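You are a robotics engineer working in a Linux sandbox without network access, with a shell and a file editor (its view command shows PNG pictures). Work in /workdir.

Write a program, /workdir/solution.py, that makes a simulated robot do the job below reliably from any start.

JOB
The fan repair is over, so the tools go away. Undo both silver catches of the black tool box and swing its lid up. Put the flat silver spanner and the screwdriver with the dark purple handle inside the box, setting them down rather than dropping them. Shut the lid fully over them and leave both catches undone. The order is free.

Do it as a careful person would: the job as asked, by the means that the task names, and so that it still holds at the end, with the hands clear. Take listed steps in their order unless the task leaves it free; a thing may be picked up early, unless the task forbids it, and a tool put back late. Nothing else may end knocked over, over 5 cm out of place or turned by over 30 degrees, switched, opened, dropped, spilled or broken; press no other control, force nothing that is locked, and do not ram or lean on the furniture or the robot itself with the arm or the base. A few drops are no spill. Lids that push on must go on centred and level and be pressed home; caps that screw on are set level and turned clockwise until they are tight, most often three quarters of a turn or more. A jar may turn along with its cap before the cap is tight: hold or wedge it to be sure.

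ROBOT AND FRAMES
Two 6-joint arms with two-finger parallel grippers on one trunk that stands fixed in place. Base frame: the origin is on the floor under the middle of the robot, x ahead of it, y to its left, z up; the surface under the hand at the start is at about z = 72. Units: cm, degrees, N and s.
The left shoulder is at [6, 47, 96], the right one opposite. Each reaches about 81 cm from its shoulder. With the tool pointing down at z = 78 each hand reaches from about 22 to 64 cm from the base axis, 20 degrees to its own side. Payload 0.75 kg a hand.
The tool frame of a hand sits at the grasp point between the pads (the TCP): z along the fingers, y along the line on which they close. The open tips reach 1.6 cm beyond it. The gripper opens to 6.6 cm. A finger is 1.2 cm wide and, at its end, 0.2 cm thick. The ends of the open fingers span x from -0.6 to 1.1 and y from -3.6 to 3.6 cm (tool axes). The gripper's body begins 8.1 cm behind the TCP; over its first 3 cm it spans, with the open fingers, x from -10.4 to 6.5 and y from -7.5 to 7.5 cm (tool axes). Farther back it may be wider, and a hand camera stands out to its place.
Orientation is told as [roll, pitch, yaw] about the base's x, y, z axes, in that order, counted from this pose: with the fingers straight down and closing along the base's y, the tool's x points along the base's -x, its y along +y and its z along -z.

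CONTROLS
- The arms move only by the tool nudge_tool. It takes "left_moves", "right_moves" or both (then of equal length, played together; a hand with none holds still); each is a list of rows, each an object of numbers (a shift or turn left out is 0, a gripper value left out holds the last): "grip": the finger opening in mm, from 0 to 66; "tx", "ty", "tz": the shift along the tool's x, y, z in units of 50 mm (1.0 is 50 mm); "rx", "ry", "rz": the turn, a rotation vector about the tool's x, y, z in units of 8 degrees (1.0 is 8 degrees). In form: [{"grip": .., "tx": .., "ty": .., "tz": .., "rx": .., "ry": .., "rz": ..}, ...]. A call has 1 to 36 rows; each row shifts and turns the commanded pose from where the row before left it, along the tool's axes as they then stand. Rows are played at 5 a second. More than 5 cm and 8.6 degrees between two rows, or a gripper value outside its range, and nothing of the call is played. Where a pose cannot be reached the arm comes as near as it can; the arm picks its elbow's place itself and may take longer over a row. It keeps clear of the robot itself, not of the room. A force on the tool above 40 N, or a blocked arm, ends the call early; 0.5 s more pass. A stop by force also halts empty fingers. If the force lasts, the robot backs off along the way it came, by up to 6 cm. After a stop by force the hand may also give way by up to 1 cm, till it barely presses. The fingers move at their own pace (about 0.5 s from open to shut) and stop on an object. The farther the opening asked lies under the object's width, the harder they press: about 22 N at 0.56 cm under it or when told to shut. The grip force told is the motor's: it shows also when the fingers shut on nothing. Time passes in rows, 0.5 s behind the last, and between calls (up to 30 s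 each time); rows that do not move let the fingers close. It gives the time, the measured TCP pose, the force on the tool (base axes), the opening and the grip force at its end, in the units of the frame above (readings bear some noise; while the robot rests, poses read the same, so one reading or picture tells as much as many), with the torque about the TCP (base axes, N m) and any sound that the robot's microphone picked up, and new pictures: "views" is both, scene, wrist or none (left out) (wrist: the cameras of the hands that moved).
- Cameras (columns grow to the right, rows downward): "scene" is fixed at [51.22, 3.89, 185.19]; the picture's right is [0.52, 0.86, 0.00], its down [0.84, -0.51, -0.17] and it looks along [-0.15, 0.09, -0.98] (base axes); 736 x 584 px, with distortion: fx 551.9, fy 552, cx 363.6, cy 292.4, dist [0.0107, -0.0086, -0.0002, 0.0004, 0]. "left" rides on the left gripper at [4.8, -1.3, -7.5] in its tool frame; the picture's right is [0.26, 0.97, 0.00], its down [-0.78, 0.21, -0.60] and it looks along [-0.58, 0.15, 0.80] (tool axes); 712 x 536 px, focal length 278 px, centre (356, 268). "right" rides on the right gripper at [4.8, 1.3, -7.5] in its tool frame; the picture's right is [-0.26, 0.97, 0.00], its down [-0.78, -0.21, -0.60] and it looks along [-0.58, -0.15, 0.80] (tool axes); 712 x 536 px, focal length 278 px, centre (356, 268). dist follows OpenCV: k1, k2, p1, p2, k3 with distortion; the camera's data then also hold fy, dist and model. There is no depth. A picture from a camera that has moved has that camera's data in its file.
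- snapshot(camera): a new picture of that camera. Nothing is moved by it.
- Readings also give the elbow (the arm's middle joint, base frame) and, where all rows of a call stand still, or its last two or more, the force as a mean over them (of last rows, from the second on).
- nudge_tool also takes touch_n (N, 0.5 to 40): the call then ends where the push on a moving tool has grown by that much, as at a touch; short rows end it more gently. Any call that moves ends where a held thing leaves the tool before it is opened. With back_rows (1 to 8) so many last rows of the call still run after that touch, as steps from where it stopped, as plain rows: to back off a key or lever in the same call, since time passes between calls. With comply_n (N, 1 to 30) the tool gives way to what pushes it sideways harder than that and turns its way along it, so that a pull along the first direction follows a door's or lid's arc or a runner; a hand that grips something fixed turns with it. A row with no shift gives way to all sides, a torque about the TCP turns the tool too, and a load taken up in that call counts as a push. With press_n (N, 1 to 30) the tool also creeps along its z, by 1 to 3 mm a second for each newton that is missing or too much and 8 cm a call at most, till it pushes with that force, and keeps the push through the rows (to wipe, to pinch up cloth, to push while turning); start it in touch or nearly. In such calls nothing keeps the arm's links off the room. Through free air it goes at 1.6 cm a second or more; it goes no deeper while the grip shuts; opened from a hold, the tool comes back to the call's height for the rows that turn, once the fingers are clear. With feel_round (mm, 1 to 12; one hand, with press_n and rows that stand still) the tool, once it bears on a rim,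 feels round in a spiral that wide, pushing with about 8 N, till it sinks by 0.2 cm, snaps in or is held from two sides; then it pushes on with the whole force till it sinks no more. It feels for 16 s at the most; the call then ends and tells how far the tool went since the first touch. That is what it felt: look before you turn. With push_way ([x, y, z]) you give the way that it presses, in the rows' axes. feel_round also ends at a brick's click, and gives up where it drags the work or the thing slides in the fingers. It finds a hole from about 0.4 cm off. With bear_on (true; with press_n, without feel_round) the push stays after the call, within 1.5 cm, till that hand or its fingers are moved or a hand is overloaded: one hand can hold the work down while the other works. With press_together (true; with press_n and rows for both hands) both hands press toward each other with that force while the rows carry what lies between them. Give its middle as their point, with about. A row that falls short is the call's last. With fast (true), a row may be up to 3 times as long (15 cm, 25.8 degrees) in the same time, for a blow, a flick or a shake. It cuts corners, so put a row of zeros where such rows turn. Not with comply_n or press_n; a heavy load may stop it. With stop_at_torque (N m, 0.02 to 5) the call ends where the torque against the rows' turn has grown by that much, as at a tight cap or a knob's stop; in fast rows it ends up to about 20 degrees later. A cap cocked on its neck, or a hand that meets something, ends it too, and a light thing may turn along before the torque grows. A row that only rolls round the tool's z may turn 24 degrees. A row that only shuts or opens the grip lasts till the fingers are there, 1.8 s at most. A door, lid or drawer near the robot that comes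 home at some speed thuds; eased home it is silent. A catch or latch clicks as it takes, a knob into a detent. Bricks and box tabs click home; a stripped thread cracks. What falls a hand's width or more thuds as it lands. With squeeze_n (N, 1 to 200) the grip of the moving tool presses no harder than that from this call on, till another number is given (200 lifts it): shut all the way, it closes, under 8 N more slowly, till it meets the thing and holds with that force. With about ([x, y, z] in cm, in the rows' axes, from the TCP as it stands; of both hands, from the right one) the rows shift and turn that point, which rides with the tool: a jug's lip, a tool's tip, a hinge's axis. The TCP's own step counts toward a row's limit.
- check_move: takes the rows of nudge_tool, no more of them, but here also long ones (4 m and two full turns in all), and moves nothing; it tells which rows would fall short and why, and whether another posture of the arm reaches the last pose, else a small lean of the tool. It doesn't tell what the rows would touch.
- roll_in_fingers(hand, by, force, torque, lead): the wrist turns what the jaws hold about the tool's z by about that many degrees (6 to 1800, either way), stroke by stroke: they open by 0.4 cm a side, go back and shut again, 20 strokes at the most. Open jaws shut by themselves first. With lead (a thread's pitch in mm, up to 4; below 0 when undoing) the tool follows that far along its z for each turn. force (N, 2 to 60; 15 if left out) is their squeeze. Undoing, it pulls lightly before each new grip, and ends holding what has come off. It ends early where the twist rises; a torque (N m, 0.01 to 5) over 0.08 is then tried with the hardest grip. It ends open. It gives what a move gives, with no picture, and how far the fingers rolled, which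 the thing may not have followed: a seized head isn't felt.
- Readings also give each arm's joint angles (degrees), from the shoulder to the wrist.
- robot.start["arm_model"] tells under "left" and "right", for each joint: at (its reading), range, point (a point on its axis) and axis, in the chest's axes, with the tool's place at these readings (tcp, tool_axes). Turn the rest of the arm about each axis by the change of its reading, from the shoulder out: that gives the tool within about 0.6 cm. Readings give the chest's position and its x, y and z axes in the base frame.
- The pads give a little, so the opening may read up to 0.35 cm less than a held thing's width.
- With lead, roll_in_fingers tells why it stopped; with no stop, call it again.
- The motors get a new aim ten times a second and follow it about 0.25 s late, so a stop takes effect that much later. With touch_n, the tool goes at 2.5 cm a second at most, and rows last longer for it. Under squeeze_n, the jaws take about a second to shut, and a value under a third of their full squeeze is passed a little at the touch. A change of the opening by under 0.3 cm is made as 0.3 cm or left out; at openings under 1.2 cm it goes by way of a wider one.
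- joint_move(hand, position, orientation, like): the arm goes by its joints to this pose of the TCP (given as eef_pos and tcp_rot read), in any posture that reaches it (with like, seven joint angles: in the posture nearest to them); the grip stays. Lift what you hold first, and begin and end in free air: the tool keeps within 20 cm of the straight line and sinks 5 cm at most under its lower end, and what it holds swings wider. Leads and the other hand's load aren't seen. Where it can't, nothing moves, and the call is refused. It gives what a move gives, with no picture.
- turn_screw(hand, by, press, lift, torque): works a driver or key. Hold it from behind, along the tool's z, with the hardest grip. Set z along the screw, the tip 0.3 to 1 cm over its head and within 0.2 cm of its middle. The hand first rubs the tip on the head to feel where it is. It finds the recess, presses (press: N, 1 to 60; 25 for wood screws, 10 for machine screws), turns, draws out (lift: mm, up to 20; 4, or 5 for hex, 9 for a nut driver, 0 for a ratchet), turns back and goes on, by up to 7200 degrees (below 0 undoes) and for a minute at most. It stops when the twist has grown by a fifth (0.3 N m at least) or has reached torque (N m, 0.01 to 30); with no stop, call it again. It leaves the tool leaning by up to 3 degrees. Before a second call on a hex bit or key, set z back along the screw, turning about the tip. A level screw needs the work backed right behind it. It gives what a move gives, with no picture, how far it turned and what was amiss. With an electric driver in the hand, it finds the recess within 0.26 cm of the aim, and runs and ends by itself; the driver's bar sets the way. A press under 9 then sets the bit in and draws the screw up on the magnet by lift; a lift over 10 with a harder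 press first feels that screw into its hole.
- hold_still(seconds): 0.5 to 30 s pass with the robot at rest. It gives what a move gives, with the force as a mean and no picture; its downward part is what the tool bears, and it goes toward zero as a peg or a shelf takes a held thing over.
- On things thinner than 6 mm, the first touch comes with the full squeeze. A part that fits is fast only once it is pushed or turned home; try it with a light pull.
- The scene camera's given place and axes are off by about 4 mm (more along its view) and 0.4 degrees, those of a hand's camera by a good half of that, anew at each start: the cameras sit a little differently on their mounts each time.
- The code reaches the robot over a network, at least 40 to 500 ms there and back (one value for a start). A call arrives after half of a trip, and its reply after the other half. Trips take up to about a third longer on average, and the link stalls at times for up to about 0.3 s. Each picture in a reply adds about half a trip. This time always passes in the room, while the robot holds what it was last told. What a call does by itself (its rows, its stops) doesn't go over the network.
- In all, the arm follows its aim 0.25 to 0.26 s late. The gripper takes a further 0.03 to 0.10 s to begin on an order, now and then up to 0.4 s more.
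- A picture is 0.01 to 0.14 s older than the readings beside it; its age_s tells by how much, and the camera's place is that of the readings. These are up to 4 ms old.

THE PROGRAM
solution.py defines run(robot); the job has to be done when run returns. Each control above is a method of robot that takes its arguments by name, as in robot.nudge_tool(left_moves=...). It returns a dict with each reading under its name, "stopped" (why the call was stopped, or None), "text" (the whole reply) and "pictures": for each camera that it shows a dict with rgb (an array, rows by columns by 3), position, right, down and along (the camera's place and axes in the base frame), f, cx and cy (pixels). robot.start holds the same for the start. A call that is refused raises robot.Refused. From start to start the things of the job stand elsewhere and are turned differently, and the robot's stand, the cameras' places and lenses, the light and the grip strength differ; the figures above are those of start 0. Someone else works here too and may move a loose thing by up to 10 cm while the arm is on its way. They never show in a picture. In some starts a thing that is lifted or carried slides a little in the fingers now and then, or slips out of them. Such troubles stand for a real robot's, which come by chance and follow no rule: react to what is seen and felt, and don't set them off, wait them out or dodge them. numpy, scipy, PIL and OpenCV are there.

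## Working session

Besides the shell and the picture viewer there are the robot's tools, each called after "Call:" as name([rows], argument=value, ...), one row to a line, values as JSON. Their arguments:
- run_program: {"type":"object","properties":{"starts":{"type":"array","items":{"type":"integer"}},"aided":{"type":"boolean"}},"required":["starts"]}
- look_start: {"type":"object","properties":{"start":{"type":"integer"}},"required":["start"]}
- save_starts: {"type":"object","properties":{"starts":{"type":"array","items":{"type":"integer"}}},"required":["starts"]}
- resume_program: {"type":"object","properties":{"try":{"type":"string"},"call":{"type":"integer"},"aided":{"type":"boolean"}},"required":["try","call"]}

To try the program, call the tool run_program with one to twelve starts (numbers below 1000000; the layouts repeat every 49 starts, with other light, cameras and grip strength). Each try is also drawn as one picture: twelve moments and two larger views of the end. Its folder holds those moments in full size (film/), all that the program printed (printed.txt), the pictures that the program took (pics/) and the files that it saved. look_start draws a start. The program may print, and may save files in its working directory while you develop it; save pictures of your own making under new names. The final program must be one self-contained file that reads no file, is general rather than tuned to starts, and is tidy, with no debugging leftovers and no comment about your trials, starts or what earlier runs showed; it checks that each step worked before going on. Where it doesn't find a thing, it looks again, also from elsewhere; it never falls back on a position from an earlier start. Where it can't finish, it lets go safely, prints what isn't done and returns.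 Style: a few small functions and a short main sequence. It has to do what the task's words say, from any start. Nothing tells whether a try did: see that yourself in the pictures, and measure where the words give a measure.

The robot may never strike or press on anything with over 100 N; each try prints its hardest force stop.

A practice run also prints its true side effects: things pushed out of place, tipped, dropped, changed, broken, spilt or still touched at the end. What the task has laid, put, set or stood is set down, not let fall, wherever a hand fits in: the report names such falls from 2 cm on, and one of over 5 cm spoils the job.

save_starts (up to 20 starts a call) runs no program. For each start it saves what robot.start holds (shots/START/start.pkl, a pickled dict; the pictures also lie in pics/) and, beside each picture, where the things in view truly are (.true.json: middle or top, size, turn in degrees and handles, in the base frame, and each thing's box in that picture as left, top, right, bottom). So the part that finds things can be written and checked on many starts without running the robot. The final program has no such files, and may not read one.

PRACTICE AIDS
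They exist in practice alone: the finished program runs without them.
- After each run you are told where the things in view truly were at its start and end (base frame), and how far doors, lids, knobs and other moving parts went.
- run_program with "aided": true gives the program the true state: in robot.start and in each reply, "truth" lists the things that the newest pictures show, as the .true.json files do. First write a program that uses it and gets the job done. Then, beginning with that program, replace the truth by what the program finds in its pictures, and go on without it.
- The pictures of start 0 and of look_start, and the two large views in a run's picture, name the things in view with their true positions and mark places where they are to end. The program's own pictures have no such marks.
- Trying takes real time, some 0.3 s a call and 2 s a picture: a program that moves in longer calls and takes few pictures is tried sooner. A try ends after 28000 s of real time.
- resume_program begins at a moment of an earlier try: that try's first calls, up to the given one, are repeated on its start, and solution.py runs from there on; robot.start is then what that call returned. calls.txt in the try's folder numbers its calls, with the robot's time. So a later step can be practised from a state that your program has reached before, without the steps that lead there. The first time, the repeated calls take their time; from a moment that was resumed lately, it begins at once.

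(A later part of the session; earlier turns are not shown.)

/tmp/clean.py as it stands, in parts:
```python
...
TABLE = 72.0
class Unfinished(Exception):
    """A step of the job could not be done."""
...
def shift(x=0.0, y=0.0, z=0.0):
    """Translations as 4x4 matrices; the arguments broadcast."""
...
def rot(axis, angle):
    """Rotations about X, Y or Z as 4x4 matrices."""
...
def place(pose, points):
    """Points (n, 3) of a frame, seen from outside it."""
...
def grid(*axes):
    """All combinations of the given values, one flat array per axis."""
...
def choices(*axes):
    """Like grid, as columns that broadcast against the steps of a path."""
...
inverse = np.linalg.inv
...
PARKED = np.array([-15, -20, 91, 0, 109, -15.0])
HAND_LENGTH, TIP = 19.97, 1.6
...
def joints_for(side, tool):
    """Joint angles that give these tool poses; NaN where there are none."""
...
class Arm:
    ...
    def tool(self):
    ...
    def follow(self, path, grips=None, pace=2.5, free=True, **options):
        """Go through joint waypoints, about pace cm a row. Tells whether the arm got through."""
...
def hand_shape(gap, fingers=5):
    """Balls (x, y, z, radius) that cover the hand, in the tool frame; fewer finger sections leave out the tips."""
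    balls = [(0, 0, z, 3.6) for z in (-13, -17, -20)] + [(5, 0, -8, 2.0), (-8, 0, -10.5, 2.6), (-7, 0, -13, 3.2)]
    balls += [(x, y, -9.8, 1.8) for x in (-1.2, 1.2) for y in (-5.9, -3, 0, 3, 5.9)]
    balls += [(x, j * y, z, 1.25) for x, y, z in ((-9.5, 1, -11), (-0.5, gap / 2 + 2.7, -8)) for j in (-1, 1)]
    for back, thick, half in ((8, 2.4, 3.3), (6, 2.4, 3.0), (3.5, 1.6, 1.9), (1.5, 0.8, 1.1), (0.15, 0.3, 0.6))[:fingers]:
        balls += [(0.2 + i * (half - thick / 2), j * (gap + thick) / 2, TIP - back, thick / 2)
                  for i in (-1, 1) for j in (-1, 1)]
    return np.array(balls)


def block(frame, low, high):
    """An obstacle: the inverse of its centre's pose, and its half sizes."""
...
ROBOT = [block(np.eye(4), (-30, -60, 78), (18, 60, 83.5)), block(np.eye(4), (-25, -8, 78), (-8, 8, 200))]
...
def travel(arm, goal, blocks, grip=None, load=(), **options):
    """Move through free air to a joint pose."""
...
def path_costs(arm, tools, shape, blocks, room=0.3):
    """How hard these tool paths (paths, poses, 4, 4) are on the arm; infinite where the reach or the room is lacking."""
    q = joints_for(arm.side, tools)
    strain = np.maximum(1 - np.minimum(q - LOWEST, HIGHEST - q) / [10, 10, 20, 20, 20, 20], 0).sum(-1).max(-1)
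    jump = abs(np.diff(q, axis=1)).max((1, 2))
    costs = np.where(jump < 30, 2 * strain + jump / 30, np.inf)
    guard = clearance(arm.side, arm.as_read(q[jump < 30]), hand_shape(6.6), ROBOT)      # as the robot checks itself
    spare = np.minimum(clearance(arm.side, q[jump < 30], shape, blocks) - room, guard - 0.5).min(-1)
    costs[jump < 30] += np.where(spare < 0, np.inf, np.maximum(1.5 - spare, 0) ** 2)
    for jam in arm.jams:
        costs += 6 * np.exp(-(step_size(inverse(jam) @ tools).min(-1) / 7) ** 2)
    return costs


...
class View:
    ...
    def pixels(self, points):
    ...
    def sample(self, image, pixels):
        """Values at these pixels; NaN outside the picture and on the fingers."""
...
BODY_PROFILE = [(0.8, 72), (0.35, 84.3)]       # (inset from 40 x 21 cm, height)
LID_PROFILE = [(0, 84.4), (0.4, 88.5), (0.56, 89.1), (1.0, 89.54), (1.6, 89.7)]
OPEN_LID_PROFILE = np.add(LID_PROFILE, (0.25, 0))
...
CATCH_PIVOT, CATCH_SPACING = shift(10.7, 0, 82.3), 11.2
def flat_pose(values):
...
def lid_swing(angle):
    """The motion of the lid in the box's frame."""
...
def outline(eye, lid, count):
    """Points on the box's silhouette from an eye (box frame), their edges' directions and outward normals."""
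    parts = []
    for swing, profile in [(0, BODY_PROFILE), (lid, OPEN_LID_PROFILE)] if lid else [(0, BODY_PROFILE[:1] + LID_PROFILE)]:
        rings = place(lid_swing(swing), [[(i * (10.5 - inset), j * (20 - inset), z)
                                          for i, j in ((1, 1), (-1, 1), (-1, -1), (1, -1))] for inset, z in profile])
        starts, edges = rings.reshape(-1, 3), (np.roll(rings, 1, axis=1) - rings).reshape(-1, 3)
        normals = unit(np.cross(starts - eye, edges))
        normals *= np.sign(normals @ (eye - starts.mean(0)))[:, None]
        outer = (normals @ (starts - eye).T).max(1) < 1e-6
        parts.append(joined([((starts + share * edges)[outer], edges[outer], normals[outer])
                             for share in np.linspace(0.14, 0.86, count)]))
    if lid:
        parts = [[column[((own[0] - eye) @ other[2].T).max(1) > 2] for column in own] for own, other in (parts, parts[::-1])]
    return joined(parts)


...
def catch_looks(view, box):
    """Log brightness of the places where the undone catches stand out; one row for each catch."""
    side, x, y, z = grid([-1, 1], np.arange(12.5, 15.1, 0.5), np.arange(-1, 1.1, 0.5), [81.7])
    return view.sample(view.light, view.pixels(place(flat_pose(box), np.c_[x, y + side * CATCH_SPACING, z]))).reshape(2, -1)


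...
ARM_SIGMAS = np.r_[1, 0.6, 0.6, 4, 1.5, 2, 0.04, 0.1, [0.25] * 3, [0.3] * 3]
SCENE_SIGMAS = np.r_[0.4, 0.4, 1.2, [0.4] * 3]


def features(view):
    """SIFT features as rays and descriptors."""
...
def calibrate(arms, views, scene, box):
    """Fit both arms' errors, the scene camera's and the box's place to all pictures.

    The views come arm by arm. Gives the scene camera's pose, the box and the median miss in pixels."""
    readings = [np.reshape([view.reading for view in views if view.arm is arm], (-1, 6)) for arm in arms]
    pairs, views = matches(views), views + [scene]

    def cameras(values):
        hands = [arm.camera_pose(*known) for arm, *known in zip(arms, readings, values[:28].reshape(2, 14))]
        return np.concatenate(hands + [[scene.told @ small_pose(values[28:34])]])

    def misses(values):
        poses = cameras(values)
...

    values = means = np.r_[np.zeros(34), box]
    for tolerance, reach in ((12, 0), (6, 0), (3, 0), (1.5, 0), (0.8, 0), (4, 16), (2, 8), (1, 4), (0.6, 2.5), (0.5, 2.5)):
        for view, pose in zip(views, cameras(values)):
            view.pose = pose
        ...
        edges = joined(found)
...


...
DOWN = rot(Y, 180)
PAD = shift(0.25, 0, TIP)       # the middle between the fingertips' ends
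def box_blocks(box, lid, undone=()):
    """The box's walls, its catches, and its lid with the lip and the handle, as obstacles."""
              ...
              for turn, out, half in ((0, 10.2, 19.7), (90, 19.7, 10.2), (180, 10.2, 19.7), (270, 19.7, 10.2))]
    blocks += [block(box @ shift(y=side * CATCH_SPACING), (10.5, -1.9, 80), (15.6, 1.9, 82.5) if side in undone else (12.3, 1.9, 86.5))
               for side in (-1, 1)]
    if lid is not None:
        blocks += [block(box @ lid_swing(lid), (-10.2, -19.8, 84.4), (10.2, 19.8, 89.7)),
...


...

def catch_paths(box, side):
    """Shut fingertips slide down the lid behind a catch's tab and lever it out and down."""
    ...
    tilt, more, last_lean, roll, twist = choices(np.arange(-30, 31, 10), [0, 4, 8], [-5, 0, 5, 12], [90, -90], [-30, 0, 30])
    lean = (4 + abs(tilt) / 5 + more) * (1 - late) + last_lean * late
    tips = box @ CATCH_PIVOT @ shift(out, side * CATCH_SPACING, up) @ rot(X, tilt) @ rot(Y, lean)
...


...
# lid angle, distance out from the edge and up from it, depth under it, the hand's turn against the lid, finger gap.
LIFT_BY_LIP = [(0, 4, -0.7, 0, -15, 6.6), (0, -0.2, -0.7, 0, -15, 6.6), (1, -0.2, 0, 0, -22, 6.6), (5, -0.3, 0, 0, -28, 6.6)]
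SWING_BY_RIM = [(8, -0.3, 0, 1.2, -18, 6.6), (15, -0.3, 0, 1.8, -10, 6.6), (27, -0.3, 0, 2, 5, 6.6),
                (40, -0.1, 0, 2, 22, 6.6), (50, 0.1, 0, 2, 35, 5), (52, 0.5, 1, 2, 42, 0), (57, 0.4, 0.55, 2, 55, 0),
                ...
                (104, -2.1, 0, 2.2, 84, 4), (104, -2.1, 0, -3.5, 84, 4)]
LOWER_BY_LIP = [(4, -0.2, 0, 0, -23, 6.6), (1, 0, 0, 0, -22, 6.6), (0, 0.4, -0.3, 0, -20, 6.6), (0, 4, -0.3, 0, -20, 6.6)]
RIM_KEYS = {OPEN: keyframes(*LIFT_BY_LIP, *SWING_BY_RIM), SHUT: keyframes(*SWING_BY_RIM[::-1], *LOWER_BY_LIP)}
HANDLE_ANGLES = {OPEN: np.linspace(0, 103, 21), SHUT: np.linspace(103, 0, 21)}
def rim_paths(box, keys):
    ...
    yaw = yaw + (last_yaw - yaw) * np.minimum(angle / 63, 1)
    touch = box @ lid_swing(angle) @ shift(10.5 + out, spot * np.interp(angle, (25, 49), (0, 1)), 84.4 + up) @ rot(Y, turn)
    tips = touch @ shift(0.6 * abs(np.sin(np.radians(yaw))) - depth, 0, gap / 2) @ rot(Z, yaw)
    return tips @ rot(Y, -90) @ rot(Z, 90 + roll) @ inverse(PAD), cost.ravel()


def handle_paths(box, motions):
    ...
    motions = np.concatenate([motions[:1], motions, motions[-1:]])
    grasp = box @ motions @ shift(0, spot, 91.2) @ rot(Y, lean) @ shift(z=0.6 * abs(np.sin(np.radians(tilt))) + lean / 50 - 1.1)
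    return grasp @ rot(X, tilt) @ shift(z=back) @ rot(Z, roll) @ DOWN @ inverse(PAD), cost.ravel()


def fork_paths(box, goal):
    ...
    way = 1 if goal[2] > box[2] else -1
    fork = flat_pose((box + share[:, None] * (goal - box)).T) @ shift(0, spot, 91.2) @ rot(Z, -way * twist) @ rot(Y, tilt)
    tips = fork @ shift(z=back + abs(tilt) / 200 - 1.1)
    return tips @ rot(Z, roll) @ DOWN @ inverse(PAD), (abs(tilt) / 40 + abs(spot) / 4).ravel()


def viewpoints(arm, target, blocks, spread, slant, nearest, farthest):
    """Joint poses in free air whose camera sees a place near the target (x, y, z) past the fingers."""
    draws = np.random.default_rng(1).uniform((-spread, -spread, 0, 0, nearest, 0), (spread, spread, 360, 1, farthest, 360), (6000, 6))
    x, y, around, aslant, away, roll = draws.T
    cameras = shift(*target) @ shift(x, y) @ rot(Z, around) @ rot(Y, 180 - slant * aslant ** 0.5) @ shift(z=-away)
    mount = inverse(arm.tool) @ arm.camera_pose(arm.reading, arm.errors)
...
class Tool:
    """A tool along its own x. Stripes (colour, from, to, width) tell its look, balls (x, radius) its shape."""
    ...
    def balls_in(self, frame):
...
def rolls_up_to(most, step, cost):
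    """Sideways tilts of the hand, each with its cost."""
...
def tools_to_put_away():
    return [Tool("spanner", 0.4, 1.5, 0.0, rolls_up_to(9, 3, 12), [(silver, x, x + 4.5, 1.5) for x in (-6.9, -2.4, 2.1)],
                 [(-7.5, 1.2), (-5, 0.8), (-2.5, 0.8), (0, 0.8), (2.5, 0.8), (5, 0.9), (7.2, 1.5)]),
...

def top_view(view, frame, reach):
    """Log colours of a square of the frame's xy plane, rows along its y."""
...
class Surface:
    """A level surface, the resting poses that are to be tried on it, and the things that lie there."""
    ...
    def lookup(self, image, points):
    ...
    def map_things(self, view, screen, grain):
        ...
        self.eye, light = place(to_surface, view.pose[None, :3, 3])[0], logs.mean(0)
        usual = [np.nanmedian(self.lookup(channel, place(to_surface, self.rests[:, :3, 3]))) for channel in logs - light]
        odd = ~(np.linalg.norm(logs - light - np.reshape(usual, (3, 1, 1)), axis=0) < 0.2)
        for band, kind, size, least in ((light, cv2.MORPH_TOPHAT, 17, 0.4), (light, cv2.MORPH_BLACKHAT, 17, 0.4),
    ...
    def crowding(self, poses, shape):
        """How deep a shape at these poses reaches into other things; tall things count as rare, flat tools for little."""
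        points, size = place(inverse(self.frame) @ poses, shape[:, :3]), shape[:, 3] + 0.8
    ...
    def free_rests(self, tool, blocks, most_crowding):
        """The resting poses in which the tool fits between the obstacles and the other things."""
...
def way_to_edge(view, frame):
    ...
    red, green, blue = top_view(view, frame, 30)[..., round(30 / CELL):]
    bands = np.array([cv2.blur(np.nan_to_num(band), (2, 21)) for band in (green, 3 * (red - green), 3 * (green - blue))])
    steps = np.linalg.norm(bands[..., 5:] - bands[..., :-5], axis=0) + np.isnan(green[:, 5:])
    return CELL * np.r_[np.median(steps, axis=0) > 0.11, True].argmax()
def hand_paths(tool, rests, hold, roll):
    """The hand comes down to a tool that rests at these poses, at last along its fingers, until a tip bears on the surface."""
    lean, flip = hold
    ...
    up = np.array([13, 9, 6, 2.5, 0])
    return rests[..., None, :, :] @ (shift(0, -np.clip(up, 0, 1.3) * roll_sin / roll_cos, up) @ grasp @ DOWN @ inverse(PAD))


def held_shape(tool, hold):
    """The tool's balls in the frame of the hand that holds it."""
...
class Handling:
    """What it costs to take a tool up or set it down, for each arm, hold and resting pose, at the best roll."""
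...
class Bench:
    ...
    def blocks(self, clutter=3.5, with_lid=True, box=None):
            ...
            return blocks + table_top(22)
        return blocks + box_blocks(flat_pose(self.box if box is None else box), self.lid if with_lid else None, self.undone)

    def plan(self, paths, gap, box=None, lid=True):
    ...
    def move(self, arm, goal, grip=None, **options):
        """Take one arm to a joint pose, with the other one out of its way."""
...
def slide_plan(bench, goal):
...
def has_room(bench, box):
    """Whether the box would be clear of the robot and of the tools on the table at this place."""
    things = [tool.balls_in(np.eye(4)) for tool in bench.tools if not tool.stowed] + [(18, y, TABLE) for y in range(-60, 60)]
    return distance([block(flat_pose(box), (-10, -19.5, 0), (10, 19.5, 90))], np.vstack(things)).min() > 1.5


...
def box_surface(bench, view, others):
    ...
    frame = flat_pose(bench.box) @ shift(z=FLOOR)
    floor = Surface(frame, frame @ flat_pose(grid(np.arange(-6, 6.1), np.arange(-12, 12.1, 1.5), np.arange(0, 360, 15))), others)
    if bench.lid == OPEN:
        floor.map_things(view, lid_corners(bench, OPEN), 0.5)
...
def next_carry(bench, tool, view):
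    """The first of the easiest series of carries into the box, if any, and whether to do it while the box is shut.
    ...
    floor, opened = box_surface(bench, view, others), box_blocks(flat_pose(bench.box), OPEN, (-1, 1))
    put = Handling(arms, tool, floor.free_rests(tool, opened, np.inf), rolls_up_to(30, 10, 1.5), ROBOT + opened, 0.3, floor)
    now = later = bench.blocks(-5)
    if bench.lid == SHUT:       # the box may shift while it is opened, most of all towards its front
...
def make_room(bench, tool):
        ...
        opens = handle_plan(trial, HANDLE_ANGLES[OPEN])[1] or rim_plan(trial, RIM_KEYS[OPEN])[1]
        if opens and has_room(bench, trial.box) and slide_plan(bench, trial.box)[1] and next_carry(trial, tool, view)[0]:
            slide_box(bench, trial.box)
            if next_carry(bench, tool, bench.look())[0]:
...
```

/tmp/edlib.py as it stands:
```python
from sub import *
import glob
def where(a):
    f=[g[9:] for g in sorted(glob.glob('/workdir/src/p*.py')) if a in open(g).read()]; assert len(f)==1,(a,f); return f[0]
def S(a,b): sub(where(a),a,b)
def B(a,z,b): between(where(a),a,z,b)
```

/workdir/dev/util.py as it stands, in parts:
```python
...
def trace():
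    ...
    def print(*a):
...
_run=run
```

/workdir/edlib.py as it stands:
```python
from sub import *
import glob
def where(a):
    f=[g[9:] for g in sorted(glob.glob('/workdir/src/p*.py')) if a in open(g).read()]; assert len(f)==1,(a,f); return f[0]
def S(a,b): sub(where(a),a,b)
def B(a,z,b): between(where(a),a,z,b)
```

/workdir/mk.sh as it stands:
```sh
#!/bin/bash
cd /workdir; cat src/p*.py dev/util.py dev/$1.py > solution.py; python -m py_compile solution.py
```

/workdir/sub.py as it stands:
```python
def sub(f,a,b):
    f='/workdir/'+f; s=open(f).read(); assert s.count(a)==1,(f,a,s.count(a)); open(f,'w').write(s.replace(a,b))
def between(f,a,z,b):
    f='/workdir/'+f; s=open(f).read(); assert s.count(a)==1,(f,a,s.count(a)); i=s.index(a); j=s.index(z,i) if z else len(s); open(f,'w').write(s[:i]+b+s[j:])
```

```bash
cd /workdir; cp -r src src_before_tidy; cat > /tmp/ed.py <<'E'
from edlib import *
S('''    for back, thick, half in ((8, 2.4, 3.3), (6, 2.4, 3.0), (3.5, 1.6, 1.9), (1.5, 0.8, 1.1), (0.15, 0.3, 0.6))[:fingers]:
''','''    sections = (8, 2.4, 3.3), (6, 2.4, 3.0), (3.5, 1.6, 1.9), (1.5, 0.8, 1.1), (0.15, 0.3, 0.6)
    for back, thick, half in sections[:fingers]:
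''')
S('''are on the arm; infinite where the reach or the room is lacking."""''','''are on the arm; infinite where reach or room is lacking."""''')
S('''    parts = []
    for swing, profile in [(0, BODY_PROFILE), (lid, OPEN_LID_PROFILE)] if lid else [(0, BODY_PROFILE[:1] + LID_PROFILE)]:
''','''    solids = [(0, BODY_PROFILE), (lid, OPEN_LID_PROFILE)] if lid else [(0, BODY_PROFILE[:1] + LID_PROFILE)]
    parts = []
    for swing, profile in solids:
''')
S('''        parts = [[column[((own[0] - eye) @ other[2].T).max(1) > 2] for column in own] for own, other in (parts, parts[::-1])]
''','''        parts = [[column[((own[0] - eye) @ other[2].T).max(1) > 2] for column in own]
                 for own, other in (parts, parts[::-1])]
''')
S('''    return view.sample(view.light, view.pixels(place(flat_pose(box), np.c_[x, y + side * CATCH_SPACING, z]))).reshape(2, -1)
''','''    spots = place(flat_pose(box), np.c_[x, y + side * CATCH_SPACING, z])
    return view.sample(view.light, view.pixels(spots)).reshape(2, -1)
''')
S('''    for tolerance, reach in ((12, 0), (6, 0), (3, 0), (1.5, 0), (0.8, 0), (4, 16), (2, 8), (1, 4), (0.6, 2.5), (0.5, 2.5)):
''','''    for tolerance, reach in FIT_STAGES:
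''')
S('''SCENE_SIGMAS = np.r_[0.4, 0.4, 1.2, [0.4] * 3]
''','''SCENE_SIGMAS = np.r_[0.4, 0.4, 1.2, [0.4] * 3]
# In pixels: the misses tolerated, and how far the box's edges are sought in the hands' pictures.
FIT_STAGES = (12, 0), (6, 0), (3, 0), (1.5, 0), (0.8, 0), (4, 16), (2, 8), (1, 4), (0.6, 2.5), (0.5, 2.5)
''')
S('''    blocks += [block(box @ shift(y=side * CATCH_SPACING), (10.5, -1.9, 80), (15.6, 1.9, 82.5) if side in undone else (12.3, 1.9, 86.5))
               for side in (-1, 1)]
''','''    for side in (-1, 1):
        far_corner = (15.6, 1.9, 82.5) if side in undone else (12.3, 1.9, 86.5)
        blocks.append(block(box @ shift(y=side * CATCH_SPACING), (10.5, -1.9, 80), far_corner))
''')
B('''def catch_paths(box, side):''','''    lean = (4 + abs(tilt) / 5''','''# Key places of the fingertips at a catch: out from its pivot, up from it, and how far the hand has straightened.
CATCH_KEYS = np.transpose([(1.2, 8.5, 0), (0.3, 6.6, 0), (-0.1, 5.3, 0), (-0.1, 4.3, 0), (0.2, 3.2, 0), (1.5, 2.7, 0.3),
                           (2.7, 1.9, 0.6), (3.6, 0.5, 1), (3.9, -1.3, 1), (4.1, 1.5, 1), (4.1, 5, 1), (3.5, 9, 1)])


def catch_paths(box, side):
    """Shut fingertips slide down the lid behind a catch's tab and lever it out and down."""
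    out, up, late = CATCH_KEYS
    tilt, more, last_lean, roll, twist = choices(range(-30, 31, 10), [0, 4, 8], [-5, 0, 5, 12], [90, -90], [-30, 0, 30])
''')
S('''(1, -0.2, 0, 0, -22, 6.6), (5, -0.3, 0, 0, -28, 6.6)]''','''(1, -0.2, 0, 0, -22, 6.6),
               (5, -0.3, 0, 0, -28, 6.6)]''')
S('''(0, 0.4, -0.3, 0, -20, 6.6), (0, 4, -0.3, 0, -20, 6.6)]''','''(0, 0.4, -0.3, 0, -20, 6.6),
                (0, 4, -0.3, 0, -20, 6.6)]''')
S('''    touch = box @ lid_swing(angle) @ shift(10.5 + out, spot * np.interp(angle, (25, 49), (0, 1)), 84.4 + up) @ rot(Y, turn)
''','''    along = spot * np.interp(angle, (25, 49), (0, 1))
    touch = box @ lid_swing(angle) @ shift(10.5 + out, along, 84.4 + up) @ rot(Y, turn)
''')
S('''    grasp = box @ motions @ shift(0, spot, 91.2) @ rot(Y, lean) @ shift(z=0.6 * abs(np.sin(np.radians(tilt))) + lean / 50 - 1.1)
''','''    sink = 1.1 - 0.6 * abs(np.sin(np.radians(tilt))) - lean / 50
    grasp = box @ motions @ shift(0, spot, 91.2) @ rot(Y, lean) @ shift(z=-sink)
''')
S('''    fork = flat_pose((box + share[:, None] * (goal - box)).T) @ shift(0, spot, 91.2) @ rot(Z, -way * twist) @ rot(Y, tilt)
''','''    boxes = flat_pose((box + share[:, None] * (goal - box)).T)
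    fork = boxes @ shift(0, spot, 91.2) @ rot(Z, -way * twist) @ rot(Y, tilt)
''')
S('''    draws = np.random.default_rng(1).uniform((-spread, -spread, 0, 0, nearest, 0), (spread, spread, 360, 1, farthest, 360), (6000, 6))
    x, y, around, aslant, away, roll = draws.T
''','''    least, most = (-spread, -spread, 0, 0, nearest, 0), (spread, spread, 360, 1, farthest, 360)
    x, y, around, aslant, away, roll = np.random.default_rng(1).uniform(least, most, (6000, 6)).T
''')
B('''    return [Tool("spanner"''','''def top_view(''','''    spanner = Tool("spanner", height=0.4, width=1.5, balance=0.0, rolls=rolls_up_to(9, 3, 12),
                   stripes=[(silver, x, x + 4.5, 1.5) for x in (-6.9, -2.4, 2.1)],
                   balls=[(-7.5, 1.2), (-5, 0.8), (-2.5, 0.8), (0, 0.8), (2.5, 0.8), (5, 0.9), (7.2, 1.5)])
    screwdriver = Tool("screwdriver", height=1.4, width=2.6, balance=-4.5, rolls=rolls_up_to(40, 5, 1.5),
                       stripes=[(purple, -9, -3.5, 2.6), (scarlet, -0.7, 2, 1.3)],
                       balls=[(-8.3, 1.4), (-6, 1.4), (-4, 1.4), (-2, 1.1), (1, 0.7), (4, 0.4), (7, 0.4), (9.3, 0.4)])
    return [spanner, screwdriver]


''')
S('''        usual = [np.nanmedian(self.lookup(channel, place(to_surface, self.rests[:, :3, 3]))) for channel in logs - light]
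''','''        spots = place(to_surface, self.rests[:, :3, 3])
        usual = [np.nanmedian(self.lookup(channel, spots)) for channel in logs - light]
''')
S('''"""How deep a shape at these poses reaches into other things; tall things count as rare, flat tools for little."""''','''"""How deep a shape at these poses reaches into other things; it counts less high up and on a flat tool."""''')
S('''    bands = np.array([cv2.blur(np.nan_to_num(band), (2, 21)) for band in (green, 3 * (red - green), 3 * (green - blue))])
''','''    bands = np.array([cv2.blur(band, (2, 21)) for band in np.nan_to_num([green, 3 * (red - green), 3 * (green - blue)])])
'''.replace('''    bands = np.array([cv2.blur(band, (2, 21)) for band in np.nan_to_num([green, 3 * (red - green), 3 * (green - blue)])])
''','''    bands = np.nan_to_num([green, 3 * (red - green), 3 * (green - blue)])
    bands = np.array([cv2.blur(band, (2, 21)) for band in bands])
'''))
S('''"""The hand comes down to a tool that rests at these poses, at last along its fingers, until a tip bears on the surface."""''','''"""The hand comes down to a tool that rests at these poses, at last along its fingers, till a tip bears."""''')
S('''    return rests[..., None, :, :] @ (shift(0, -np.clip(up, 0, 1.3) * roll_sin / roll_cos, up) @ grasp @ DOWN @ inverse(PAD))
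''','''    sideways = -np.clip(up, 0, 1.3) * roll_sin / roll_cos
    return rests[..., None, :, :] @ (shift(0, sideways, up) @ grasp @ DOWN @ inverse(PAD))
''')
S('''        return blocks + box_blocks(flat_pose(self.box if box is None else box), self.lid if with_lid else None, self.undone)
''','''        frame = flat_pose(self.box if box is None else box)
        return blocks + box_blocks(frame, self.lid if with_lid else None, self.undone)
''')
S('''    things = [tool.balls_in(np.eye(4)) for tool in bench.tools if not tool.stowed] + [(18, y, TABLE) for y in range(-60, 60)]
''','''    things = [tool.balls_in(np.eye(4)) for tool in bench.tools if not tool.stowed]
    things += [(18, y, TABLE) for y in range(-60, 60)]
''')
S('''    floor = Surface(frame, frame @ flat_pose(grid(np.arange(-6, 6.1), np.arange(-12, 12.1, 1.5), np.arange(0, 360, 15))), others)
''','''    rests = frame @ flat_pose(grid(np.arange(-6, 6.1), np.arange(-12, 12.1, 1.5), np.arange(0, 360, 15)))
    floor = Surface(frame, rests, others)
''')
S('''    put = Handling(arms, tool, floor.free_rests(tool, opened, np.inf), rolls_up_to(30, 10, 1.5), ROBOT + opened, 0.3, floor)
''','''    inside = floor.free_rests(tool, opened, np.inf)
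    put = Handling(arms, tool, inside, rolls_up_to(30, 10, 1.5), ROBOT + opened, 0.3, floor)
''')
S('''        if opens and has_room(bench, trial.box) and slide_plan(bench, trial.box)[1] and next_carry(trial, tool, view)[0]:
''','''        slides = has_room(bench, trial.box) and slide_plan(bench, trial.box)[1]
        if opens and slides and next_carry(trial, tool, view)[0]:
''')
E
PYTHONPATH=/workdir python /tmp/ed.py; awk 'length>120{print FILENAME":"FNR": "length": "$0}' src/p*.py; cat src/p*.py > /tmp/clean.py; python -m py_compile /tmp/clean.py; cat dev/t23.py; cat par.sh
```

```text
exec(open('/workdir/dev/t19.py').read().split("if __name__")[0])
s=st('runs/017_start0/s3.pkl'); v0=sview('runs/017_start0/pics/072_scene.png',s); box0=s['box']
def spot_of(th,tool):
    t=th['spanner' if tool.name=='spanner' else 'cross-head screwdriver']; return np.array([*t['centre'][:2],t['yaw']])
_bs=box_surface
def box_surface(b,view,o):
    v=copy.copy(v0); v.pose=flat_pose(b.box)@inverse(flat_pose(box0))@v0.pose
    return _bs(b,v,o)
def locate(b,t): return view
Bench.look=lambda b:view
def carry(b,tool,sure,arm,hold,roll,rest,rr):
    tool.spot=np.r_[rest[:2,3],angle_of(rest[1,0],rest[0,0])]; P=inverse(flat_pose(b.box))@rest
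    o.append(f'| {"O" if b.lid else "S"} {tool.name[:2]} {arm.hand[0]} {hold[0]},{roll:.0f}>{rr:.0f} '+("BOX %.0f,%.0f,%.0f"%(*P[:2,3],angle_of(P[1,0],P[0,0])) if lies_inside(b,tool) else '%.0f,%.0f,%.0f'%tuple(tool.spot)))
def slide_box(b,goal): b.box=goal; o.append('| SLIDE')
def swing_lid(b,goal):
    b.lid=goal; o.append('| open' if goal else '| SHUT')
    if not(handle_plan(b,HANDLE_ANGLES[goal])[1] or rim_plan(b,RIM_KEYS[goal])[1]): o.append('!!!')
for n in map(int,sys.argv[1:]):
    b,s,th=bench_for(n); view=View(s['pictures']['scene']); t=time.time(); o=[]
    for tool in b.tools: tool.spot=spot_of(th,tool)
    b.table_rests=table_rests(b,view); b.home=b.box
    try:
        advance_tools(b); b.undone=[-1,1]; open_lid(b); put_tools_in(b)
    except Unfinished as e: o.append(f'!!! {e}')
    print(n,'%.0fs'%(time.time()-t),*o,flush=True)
#!/bin/bash
# par.sh script args... : split the args over two processes
export OMP_NUM_THREADS=1 OPENBLAS_NUM_THREADS=1; s=$1; shift; a=(); b=(); i=0
for x in "$@"; do if ((i%2)); then b+=($x); else a+=($x); fi; ((i++)); done
python $s "${a[@]}" > v/1.txt 2>&1 & python $s "${b[@]}" > v/2.txt 2>&1; wait; cat v/1.txt v/2.txt | sort -n -s
```

```bash
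cd /workdir; cat > /tmp/ed.py <<'E'
from edlib import *
B('''def withdraw(bench):''','''STEPS = [''','''def let_go(arm):
    """Open the hand; what it still holds is lowered first, until it touches down."""
    if arm.grip == 0 and arm.gap > 0.5:
        down = joints_for(arm.side, shift(z=np.linspace(0, TABLE + TIP - arm.tool[Z, 3], 12)) @ arm.tool)
        arm.follow([arm.joints, *down[~np.isnan(down[:, 0])]], pace=1.5, free=False, touch_n=20)
    arm.follow([arm.joints], max(arm.gap, 4), free=False)


def withdraw(bench):
    for arm in bench.arms:
        try:
            let_go(arm)
            travel(arm, PARKED, bench.blocks())
        except (Unfinished, bench.robot.Refused) as trouble:
            print(f"The {arm.hand} hand is not clear: {trouble}")


''')
S('''        except (Unfinished, robot.Refused) as trouble:
            print(f"Stopped''','''        except Exception as trouble:
            print(f"Stopped''')
E
PYTHONPATH=/workdir python /tmp/ed.py
cat > dev/e21.py <<'E'
def run(robot):
    global set_down
    def set_down(bench,arm,tool,hold,path,anyhow=False):
        if not anyhow: bench.move(arm, path[0], load=[held_shape(tool, hold)])
        raise Unfinished('forced test of the give-up path')
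    trace(); _run(robot)
E
./mk.sh e21; tail -45 src/p7.py
```

```text
        for tool in advance_tools(bench):
            raise Unfinished(f"the {tool.name} could not be brought into the box")


def shut_lid(bench):
    """A catch that no longer looks as it did when undone is pushed down again."""
    swing_lid(bench, SHUT)
    changes = abs(catch_looks(bench.look(), bench.box) - bench.undone_looks).mean(1)
    for side in itertools.compress((-1, 1), changes > 0.25):
        undo_catch(bench, side)
    return_box(bench)


def let_go(arm):
    """Open the hand; what it still holds is lowered first, until it touches down."""
    if arm.grip == 0 and arm.gap > 0.5:
        down = joints_for(arm.side, shift(z=np.linspace(0, TABLE + TIP - arm.tool[Z, 3], 12)) @ arm.tool)
        arm.follow([arm.joints, *down[~np.isnan(down[:, 0])]], pace=1.5, free=False, touch_n=20)
    arm.follow([arm.joints], max(arm.gap, 4), free=False)


def withdraw(bench):
    for arm in bench.arms:
        try:
            let_go(arm)
            travel(arm, PARKED, bench.blocks())
        except (Unfinished, bench.robot.Refused) as trouble:
            print(f"The {arm.hand} hand is not clear: {trouble}")


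STEPS = [("find the box", survey), ("find the tools", find_tools), ("clear the tools out of the way", advance_tools),
         ("undo the catches", undo_catches), ("open the lid", open_lid), ("put the tools in", put_tools_in),
         ("shut the lid", shut_lid)]


def run(robot):
    bench = Bench(robot)
    for done, (_, step) in enumerate(STEPS):
        try:
            step(bench)
        except Exception as trouble:
            print(f"Stopped: {trouble}. Not done: {', '.join(name for name, _ in STEPS[done:])}.")
            withdraw(bench)
            return
    print("Both tools are in the box, the lid is shut and the catches are undone.")
```

Call:
run_program(starts=[0], aided=true)

```text
start 0: the program ran to its end; ended at 182 s after 50 calls; force stops 0; side effects: none; picture: runs/044_start0/film.png
truly, at the start (base frame, cm): left tool box catch middle [34.6, 1.2, 84.3], turned to 0.0 degrees (shut 0.0, open 100.0); right tool box catch middle [34.6, -21.2, 84.3], turned to 0.0 degrees (shut 0.0, open 100.0); tool box lid middle [45.8, -10.0, 88.7], turned to -0.0 degrees (shut 0.0, open 105.0); spanner middle [35.7, 32.0, 72.4], turned -126.0 degrees; tool box middle [45.9, -10.0, 78.1], turned -90.0 degrees; cross-head screwdriver middle [27.9, -8.3, 73.5], turned -88.0 degrees
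truly, at the end (base frame, cm): left tool box catch middle [34.6, 1.2, 84.3], turned to 0.0 degrees (shut 0.0, open 100.0); right tool box catch middle [34.6, -21.2, 84.3], turned to 0.0 degrees (shut 0.0, open 100.0); tool box lid middle [45.8, -10.0, 88.7], turned to -0.0 degrees (shut 0.0, open 105.0); spanner middle [35.7, 32.0, 72.4], turned -126.0 degrees; tool box middle [45.9, -10.0, 78.1], turned -90.0 degrees; cross-head screwdriver middle [38.1, 19.4, 73.3], turned -156.0 degrees
truly, parts that move: left tool box catch turns from 0 (shut) to 100 (open) degrees: 0 at the start, 0 to 0 on the way, 0 at the end; right tool box catch turns from 0 (shut) to 100 (open) degrees: 0 at the start, 0 to 0 on the way, 0 at the end; tool box lid turns from 0 (shut) to 105 (open) degrees: -0 at the start, -0 to -0 on the way, -0 at the end; rim ring clip turns from 0 (shut) to 80 (open) degrees: 80 at the start, 80 to 80 on the way, 80 at the end
Stopped: forced test of the give-up path. Not done: clear the tools out of the way, undo the catches, open the lid, put the tools in, shut the lid.
```

```bash
cd /workdir; tail -12 runs/044_start0/trace.txt | cut -c1-260; tail -8 runs/044_start0/calls.txt | cut -c1-200; ./mk.sh e20
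```

```text
 find spa None [36.3 33.2 54. ] 1.23
 wait spa l [ 20 180] 0 -> [47.7 -0.2 72.4] 120 0 5s
 find scr None [ 29.   -7.2 270. ] 0.71
 next scr l [0 0] 10 -> [38. 20. 72.] -160 0 8s
 find scr l [ 28.5  -7.5 273. ] 1.47
   come_down l 152.2 err [-0.  -0.2  0.3] gap 4.45 ner [35.7, 32.0, 72.4] -126.0 t1 ver [27.9, -8.3, 73.5] -88.0 t0  
   take_up l 153.6 err [ 0.1 -0.3  0.2] gap 4.45 ner [35.7, 32.0, 72.4] -126.0 t1 ver [27.9, -8.3, 73.5] -88.0 t0  
   take_up l 156.2 err [0. 0. 0.] gap 2.58 ner [35.7, 32.0, 72.4] -126.0 t1 ver [27.7, -8.3, 73.5] -88.0 t1  
Stopped: forced test of the give-up path. Not done: clear the tools out of the way, undo the catches, open the lid, put the tools in, shut the lid.
   let_go l 171.0 err [ 0.  -0.   0.3] gap 2.58 l 0.0 r 0.0 lid -0.0 box [45.9, -10.0, 78.1] -90.0 t0  
   let_go l 172.3 err [-0.   0.  -0.2] gap 3.99 l 0.0 r 0.0 lid -0.0 box [45.9, -10.0, 78.1] -90.0 t0  
   let_go r 180.1 err [ 0.1 -0.1  0.1] gap 6.61 l 0.0 r 0.0 lid -0.0 box [45.9, -10.0, 78.1] -90.0 t0  
43 156.2 s nudge_tool
44 159.5 s nudge_tool
45 164.5 s nudge_tool
46 171.0 s nudge_tool
47 172.3 s nudge_tool
48 178.7 s nudge_tool
49 180.1 s nudge_tool
50 181.4 s nudge_tool
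```

Call:
run_program(starts=[50,52,53,56,57,58,60,61], aided=true)

```text
start 50: the program ran to its end; ended at 471 s after 141 calls; force stops 0; side effects: none; picture: runs/045_start50/film.png
truly, at the start (base frame, cm): left tool box catch middle [35.8, 6.1, 84.3], turned to 0.0 degrees (shut 0.0, open 100.0); right tool box catch middle [33.5, -16.2, 84.3], turned to 0.0 degrees (shut 0.0, open 100.0); tool box lid middle [45.8, -6.2, 88.7], turned to -0.0 degrees (shut 0.0, open 105.0); spanner middle [33.3, 44.8, 72.4], turned 156.0 degrees; tool box middle [45.9, -6.2, 78.1], turned -96.0 degrees; cross-head screwdriver middle [31.8, 26.3, 73.5], turned 113.0 degrees
truly, at the end (base frame, cm): left tool box catch middle [34.3, 6.1, 81.4], turned to 100.0 degrees (shut 0.0, open 100.0); right tool box catch middle [32.3, -16.2, 81.4], turned to 100.0 degrees (shut 0.0, open 100.0); tool box lid middle [45.7, -6.2, 88.7], turned to -0.0 degrees (shut 0.0, open 105.0); spanner middle [49.8, -5.5, 72.8], turned 54.0 degrees; tool box middle [45.8, -6.2, 78.1], turned -95.0 degrees; cross-head screwdriver middle [48.9, -8.1, 74.3], turned -113.0 degrees
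truly, parts that move: left tool box catch turns from 0 (shut) to 100 (open) degrees: 0 at the start, 0 to 100 on the way, 100 at the end; right tool box catch turns from 0 (shut) to 100 (open) degrees: 0 at the start, 0 to 100 on the way, 100 at the end; tool box lid turns from 0 (shut) to 105 (open) degrees: -0 at the start, -0 to 105 on the way, -0 at the end; rim ring clip turns from 0 (shut) to 80 (open) degrees: 80 at the start, 80 to 80 on the way, 80 at the end
Both tools are in the box, the lid is shut and the catches are undone.

start 52: the program ran to its end; ended at 510 s after 153 calls; force stops 0; side effects: none; picture: runs/045_start52/film.png
truly, at the start (base frame, cm): left tool box catch middle [34.6, 4.1, 84.3], turned to 0.0 degrees (shut 0.0, open 100.0); right tool box catch middle [34.0, -18.3, 84.3], turned to 0.0 degrees (shut 0.0, open 100.0); tool box lid middle [45.5, -7.4, 88.7], turned to -0.0 degrees (shut 0.0, open 105.0); spanner middle [30.4, 31.4, 72.4], turned -147.0 degrees; tool box middle [45.6, -7.4, 78.1], turned -92.0 degrees; cross-head screwdriver middle [25.9, 4.2, 73.5], turned 72.0 degrees
truly, at the end (base frame, cm): left tool box catch middle [34.7, 4.5, 81.4], turned to 100.0 degrees (shut 0.0, open 100.0); right tool box catch middle [32.9, -17.9, 81.4], turned to 100.0 degrees (shut 0.0, open 100.0); tool box lid middle [46.2, -7.7, 88.7], turned to -0.0 degrees (shut 0.0, open 105.0); spanner middle [46.8, -7.3, 72.8], turned -35.0 degrees; tool box middle [46.3, -7.7, 78.1], turned -95.0 degrees; cross-head screwdriver middle [48.2, -15.3, 73.6], turned -94.0 degrees
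truly, parts that move: left tool box catch turns from 0 (shut) to 100 (open) degrees: 0 at the start, 0 to 100 on the way, 100 at the end; right tool box catch turns from 0 (shut) to 100 (open) degrees: 0 at the start, 0 to 100 on the way, 100 at the end; tool box lid turns from 0 (shut) to 105 (open) degrees: -0 at the start, -0 to 105 on the way, -0 at the end; rim ring clip turns from 0 (shut) to 80 (open) degrees: 80 at the start, 80 to 80 on the way, 80 at the end
Both tools are in the box, the lid is shut and the catches are undone.

start 53: the program ran to its end; ended at 499 s after 140 calls; force stops 0; side effects: none; picture: runs/045_start53/film.png
truly, at the start (base frame, cm): left tool box catch middle [39.6, 6.2, 84.3], turned to 0.0 degrees (shut 0.0, open 100.0); right tool box catch middle [39.6, -16.2, 84.3], turned to 0.0 degrees (shut 0.0, open 100.0); tool box lid middle [50.8, -5.0, 88.7], turned to -0.0 degrees (shut 0.0, open 105.0); spanner middle [39.8, 20.7, 72.4], turned -7.0 degrees; tool box middle [50.9, -5.0, 78.1], turned -90.0 degrees; cross-head screwdriver middle [33.6, -0.7, 73.5], turned -71.0 degrees
truly, at the end (base frame, cm): left tool box catch middle [38.0, 4.7, 81.4], turned to 100.0 degrees (shut 0.0, open 100.0); right tool box catch middle [38.9, -17.6, 81.4], turned to 100.0 degrees (shut 0.0, open 100.0); tool box lid middle [50.9, -5.9, 88.7], turned to -0.0 degrees (shut 0.0, open 105.0); spanner middle [54.8, -8.4, 72.8], turned 78.0 degrees; tool box middle [50.9, -5.9, 78.1], turned -88.0 degrees; cross-head screwdriver middle [55.3, -12.2, 74.2], turned -90.0 degrees
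truly, parts that move: left tool box catch turns from 0 (shut) to 100 (open) degrees: 0 at the start, 0 to 100 on the way, 100 at the end; right tool box catch turns from 0 (shut) to 100 (open) degrees: 0 at the start, 0 to 100 on the way, 100 at the end; tool box lid turns from 0 (shut) to 105 (open) degrees: -0 at the start, -0 to 105 on the way, -0 at the end
Both tools are in the box, the lid is shut and the catches are undone.

start 56: the program ran to its end; ended at 453 s after 131 calls; force stops 0; side effects: none; picture: runs/045_start56/film.png
truly, at the start (base frame, cm): left tool box catch middle [33.8, -6.1, 84.3], turned to 0.0 degrees (shut 0.0, open 100.0); right tool box catch middle [34.8, -28.5, 84.3], turned to 0.0 degrees (shut 0.0, open 100.0); tool box lid middle [45.5, -16.8, 88.7], turned to -0.0 degrees (shut 0.0, open 105.0); spanner middle [33.5, 31.8, 72.4], turned 29.0 degrees; tool box middle [45.6, -16.8, 78.1], turned -87.0 degrees; cross-head screwdriver middle [28.0, 11.4, 73.5], turned -163.0 degrees
truly, at the end (base frame, cm): left tool box catch middle [30.9, -5.6, 81.4], turned to 100.0 degrees (shut 0.0, open 100.0); right tool box catch middle [31.0, -28.0, 81.4], turned to 100.0 degrees (shut 0.0, open 100.0); tool box lid middle [43.4, -16.8, 88.7], turned to -0.0 degrees (shut 0.0, open 105.0); spanner middle [44.4, -15.0, 72.8], turned -13.0 degrees; tool box middle [43.5, -16.8, 78.1], turned -90.0 degrees; cross-head screwdriver middle [42.6, -15.4, 74.0], turned 152.0 degrees
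truly, parts that move: left tool box catch turns from 0 (shut) to 100 (open) degrees: 0 at the start, 0 to 100 on the way, 100 at the end; right tool box catch turns from 0 (shut) to 100 (open) degrees: 0 at the start, 0 to 100 on the way, 100 at the end; tool box lid turns from 0 (shut) to 105 (open) degrees: -0 at the start, -0 to 105 on the way, -0 at the end
Both tools are in the box, the lid is shut and the catches are undone.

start 57: the program ran to its end; ended at 417 s after 125 calls; force stops 0; side effects: none; picture: runs/045_start57/film.png
truly, at the start (base frame, cm): left tool box catch middle [39.2, 6.4, 84.3], turned to 0.0 degrees (shut 0.0, open 100.0); right tool box catch middle [42.7, -15.7, 84.3], turned to 0.0 degrees (shut 0.0, open 100.0); tool box lid middle [52.0, -2.8, 88.7], turned to -0.0 degrees (shut 0.0, open 105.0); spanner middle [36.1, 35.6, 72.4], turned 152.0 degrees; tool box middle [52.1, -2.8, 78.1], turned -81.0 degrees; cross-head screwdriver middle [31.1, 17.3, 73.5], turned 100.0 degrees
truly, at the end (base frame, cm): left tool box catch middle [38.0, 7.6, 81.4], turned to 100.0 degrees (shut 0.0, open 100.0); right tool box catch middle [41.1, -14.6, 81.4], turned to 100.0 degrees (shut 0.0, open 100.0); tool box lid middle [51.8, -1.8, 88.7], turned to -0.0 degrees (shut 0.0, open 105.0); spanner middle [55.2, -2.5, 72.8], turned -112.0 degrees; tool box middle [51.9, -1.8, 78.1], turned -82.0 degrees; cross-head screwdriver middle [54.3, 2.7, 74.9], turned 132.0 degrees
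truly, parts that move: left tool box catch turns from 0 (shut) to 100 (open) degrees: 0 at the start, 0 to 100 on the way, 100 at the end; right tool box catch turns from 0 (shut) to 100 (open) degrees: 0 at the start, 0 to 100 on the way, 100 at the end; tool box lid turns from 0 (shut) to 105 (open) degrees: -0 at the start, -0 to 105 on the way, -0 at the end; right table drawer slides from 0 (shut) to 300 (open) mm: 0 at the start, 0 to 0 on the way, 0 at the end; left table drawer slides from 0 (shut) to 300 (open) mm: 0 at the start, 0 to 0 on the way, 0 at the end
Both tools are in the box, the lid is shut and the catches are undone.

start 58: the program ran to its end; ended at 603 s after 201 calls; force stops 1, the hardest at 40 N; side effects: none; picture: runs/045_start58/film.png
truly, at the start (base frame, cm): left tool box catch middle [39.6, 6.2, 84.3], turned to 0.0 degrees (shut 0.0, open 100.0); right tool box catch middle [39.6, -16.2, 84.3], turned to 0.0 degrees (shut 0.0, open 100.0); tool box lid middle [50.8, -5.0, 88.7], turned to -0.0 degrees (shut 0.0, open 105.0); spanner middle [37.3, 29.7, 72.4], turned 128.0 degrees; tool box middle [50.9, -5.0, 78.1], turned -90.0 degrees; cross-head screwdriver middle [32.0, 1.0, 73.5], turned -120.0 degrees
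truly, at the end (base frame, cm): left tool box catch middle [38.1, 5.1, 81.4], turned to 100.0 degrees (shut 0.0, open 100.0); right tool box catch middle [38.8, -17.3, 81.4], turned to 100.0 degrees (shut 0.0, open 100.0); tool box lid middle [50.9, -5.7, 88.7], turned to -0.0 degrees (shut 0.0, open 105.0); tool box middle [51.0, -5.7, 78.1], turned -88.0 degrees; cross-head screwdriver middle [53.2, -13.5, 73.5], turned -89.0 degrees
truly, parts that move: left tool box catch turns from 0 (shut) to 100 (open) degrees: 0 at the start, 0 to 100 on the way, 100 at the end; right tool box catch turns from 0 (shut) to 100 (open) degrees: 0 at the start, 0 to 100 on the way, 100 at the end; tool box lid turns from 0 (shut) to 105 (open) degrees: -0 at the start, -0 to 105 on the way, -0 at the end
Both tools are in the box, the lid is shut and the catches are undone.

start 60: the program ran to its end; ended at 624 s after 190 calls; force stops 0; side effects: none; picture: runs/045_start60/film.png
truly, at the start (base frame, cm): left tool box catch middle [39.6, 6.2, 84.3], turned to 0.0 degrees (shut 0.0, open 100.0); right tool box catch middle [39.6, -16.2, 84.3], turned to 0.0 degrees (shut 0.0, open 100.0); tool box lid middle [50.8, -5.0, 88.7], turned to -0.0 degrees (shut 0.0, open 105.0); spanner middle [24.9, 20.3, 72.4], turned -91.0 degrees; tool box middle [50.9, -5.0, 78.1], turned -90.0 degrees; cross-head screwdriver middle [30.0, -2.7, 73.5], turned -138.0 degrees
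truly, at the end (base frame, cm): left tool box catch middle [37.6, 4.9, 81.4], turned to 100.0 degrees (shut 0.0, open 100.0); right tool box catch middle [38.1, -17.5, 81.4], turned to 100.0 degrees (shut 0.0, open 100.0); tool box lid middle [50.3, -6.0, 88.7], turned to -0.0 degrees (shut 0.0, open 105.0); spanner middle [51.1, -5.9, 72.8], turned 154.0 degrees; tool box middle [50.4, -6.0, 78.1], turned -89.0 degrees; cross-head screwdriver middle [52.2, -13.8, 73.6], turned -89.0 degrees
truly, parts that move: left tool box catch turns from 0 (shut) to 100 (open) degrees: 0 at the start, 0 to 100 on the way, 100 at the end; right tool box catch turns from 0 (shut) to 100 (open) degrees: 0 at the start, 0 to 100 on the way, 100 at the end; tool box lid turns from 0 (shut) to 105 (open) degrees: -0 at the start, -0 to 105 on the way, -0 at the end; rim ring clip turns from 0 (shut) to 80 (open) degrees: 80 at the start, 80 to 80 on the way, 80 at the end
Both tools are in the box, the lid is shut and the catches are undone.

start 61: the program ran to its end; ended at 460 s after 154 calls; force stops 5, the hardest at 40 N; side effects: none; picture: runs/045_start61/film.png
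truly, at the start (base frame, cm): left tool box catch middle [58.0, -15.2, 84.3], turned to 0.0 degrees (shut 0.0, open 100.0); right tool box catch middle [55.7, 7.1, 84.3], turned to 0.0 degrees (shut 0.0, open 100.0); tool box lid middle [45.7, -5.2, 88.7], turned to -0.0 degrees (shut 0.0, open 105.0); spanner middle [25.7, 26.4, 72.4], turned -95.0 degrees; tool box middle [45.6, -5.2, 78.1], turned 96.0 degrees; cross-head screwdriver middle [27.4, 3.9, 73.5], turned 107.0 degrees
truly, at the end (base frame, cm): left tool box catch middle [60.1, -12.4, 81.4], turned to 100.0 degrees (shut 0.0, open 100.0); right tool box catch middle [54.4, 9.2, 81.4], turned to 100.0 degrees (shut 0.0, open 100.0); tool box lid middle [45.2, -4.8, 88.7], turned to -0.0 degrees (shut 0.0, open 105.0); spanner middle [25.7, 26.4, 72.4], turned -95.0 degrees; tool box middle [45.2, -4.8, 78.1], turned 105.0 degrees; cross-head screwdriver middle [45.6, 27.5, 73.3], turned -141.0 degrees
truly, parts that move: left tool box catch turns from 0 (shut) to 100 (open) degrees: 0 at the start, 0 to 100 on the way, 100 at the end; right tool box catch turns from 0 (shut) to 100 (open) degrees: 0 at the start, 0 to 100 on the way, 100 at the end; tool box lid turns from 0 (shut) to 105 (open) degrees: -0 at the start, -0 to 0.8 on the way, -0 at the end; rim ring clip turns from 0 (shut) to 80 (open) degrees: 80 at the start, 80 to 80 on the way, 80 at the end
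Stopped: the lid did not follow. Not done: open the lid, put the tools in, shut the lid.
```

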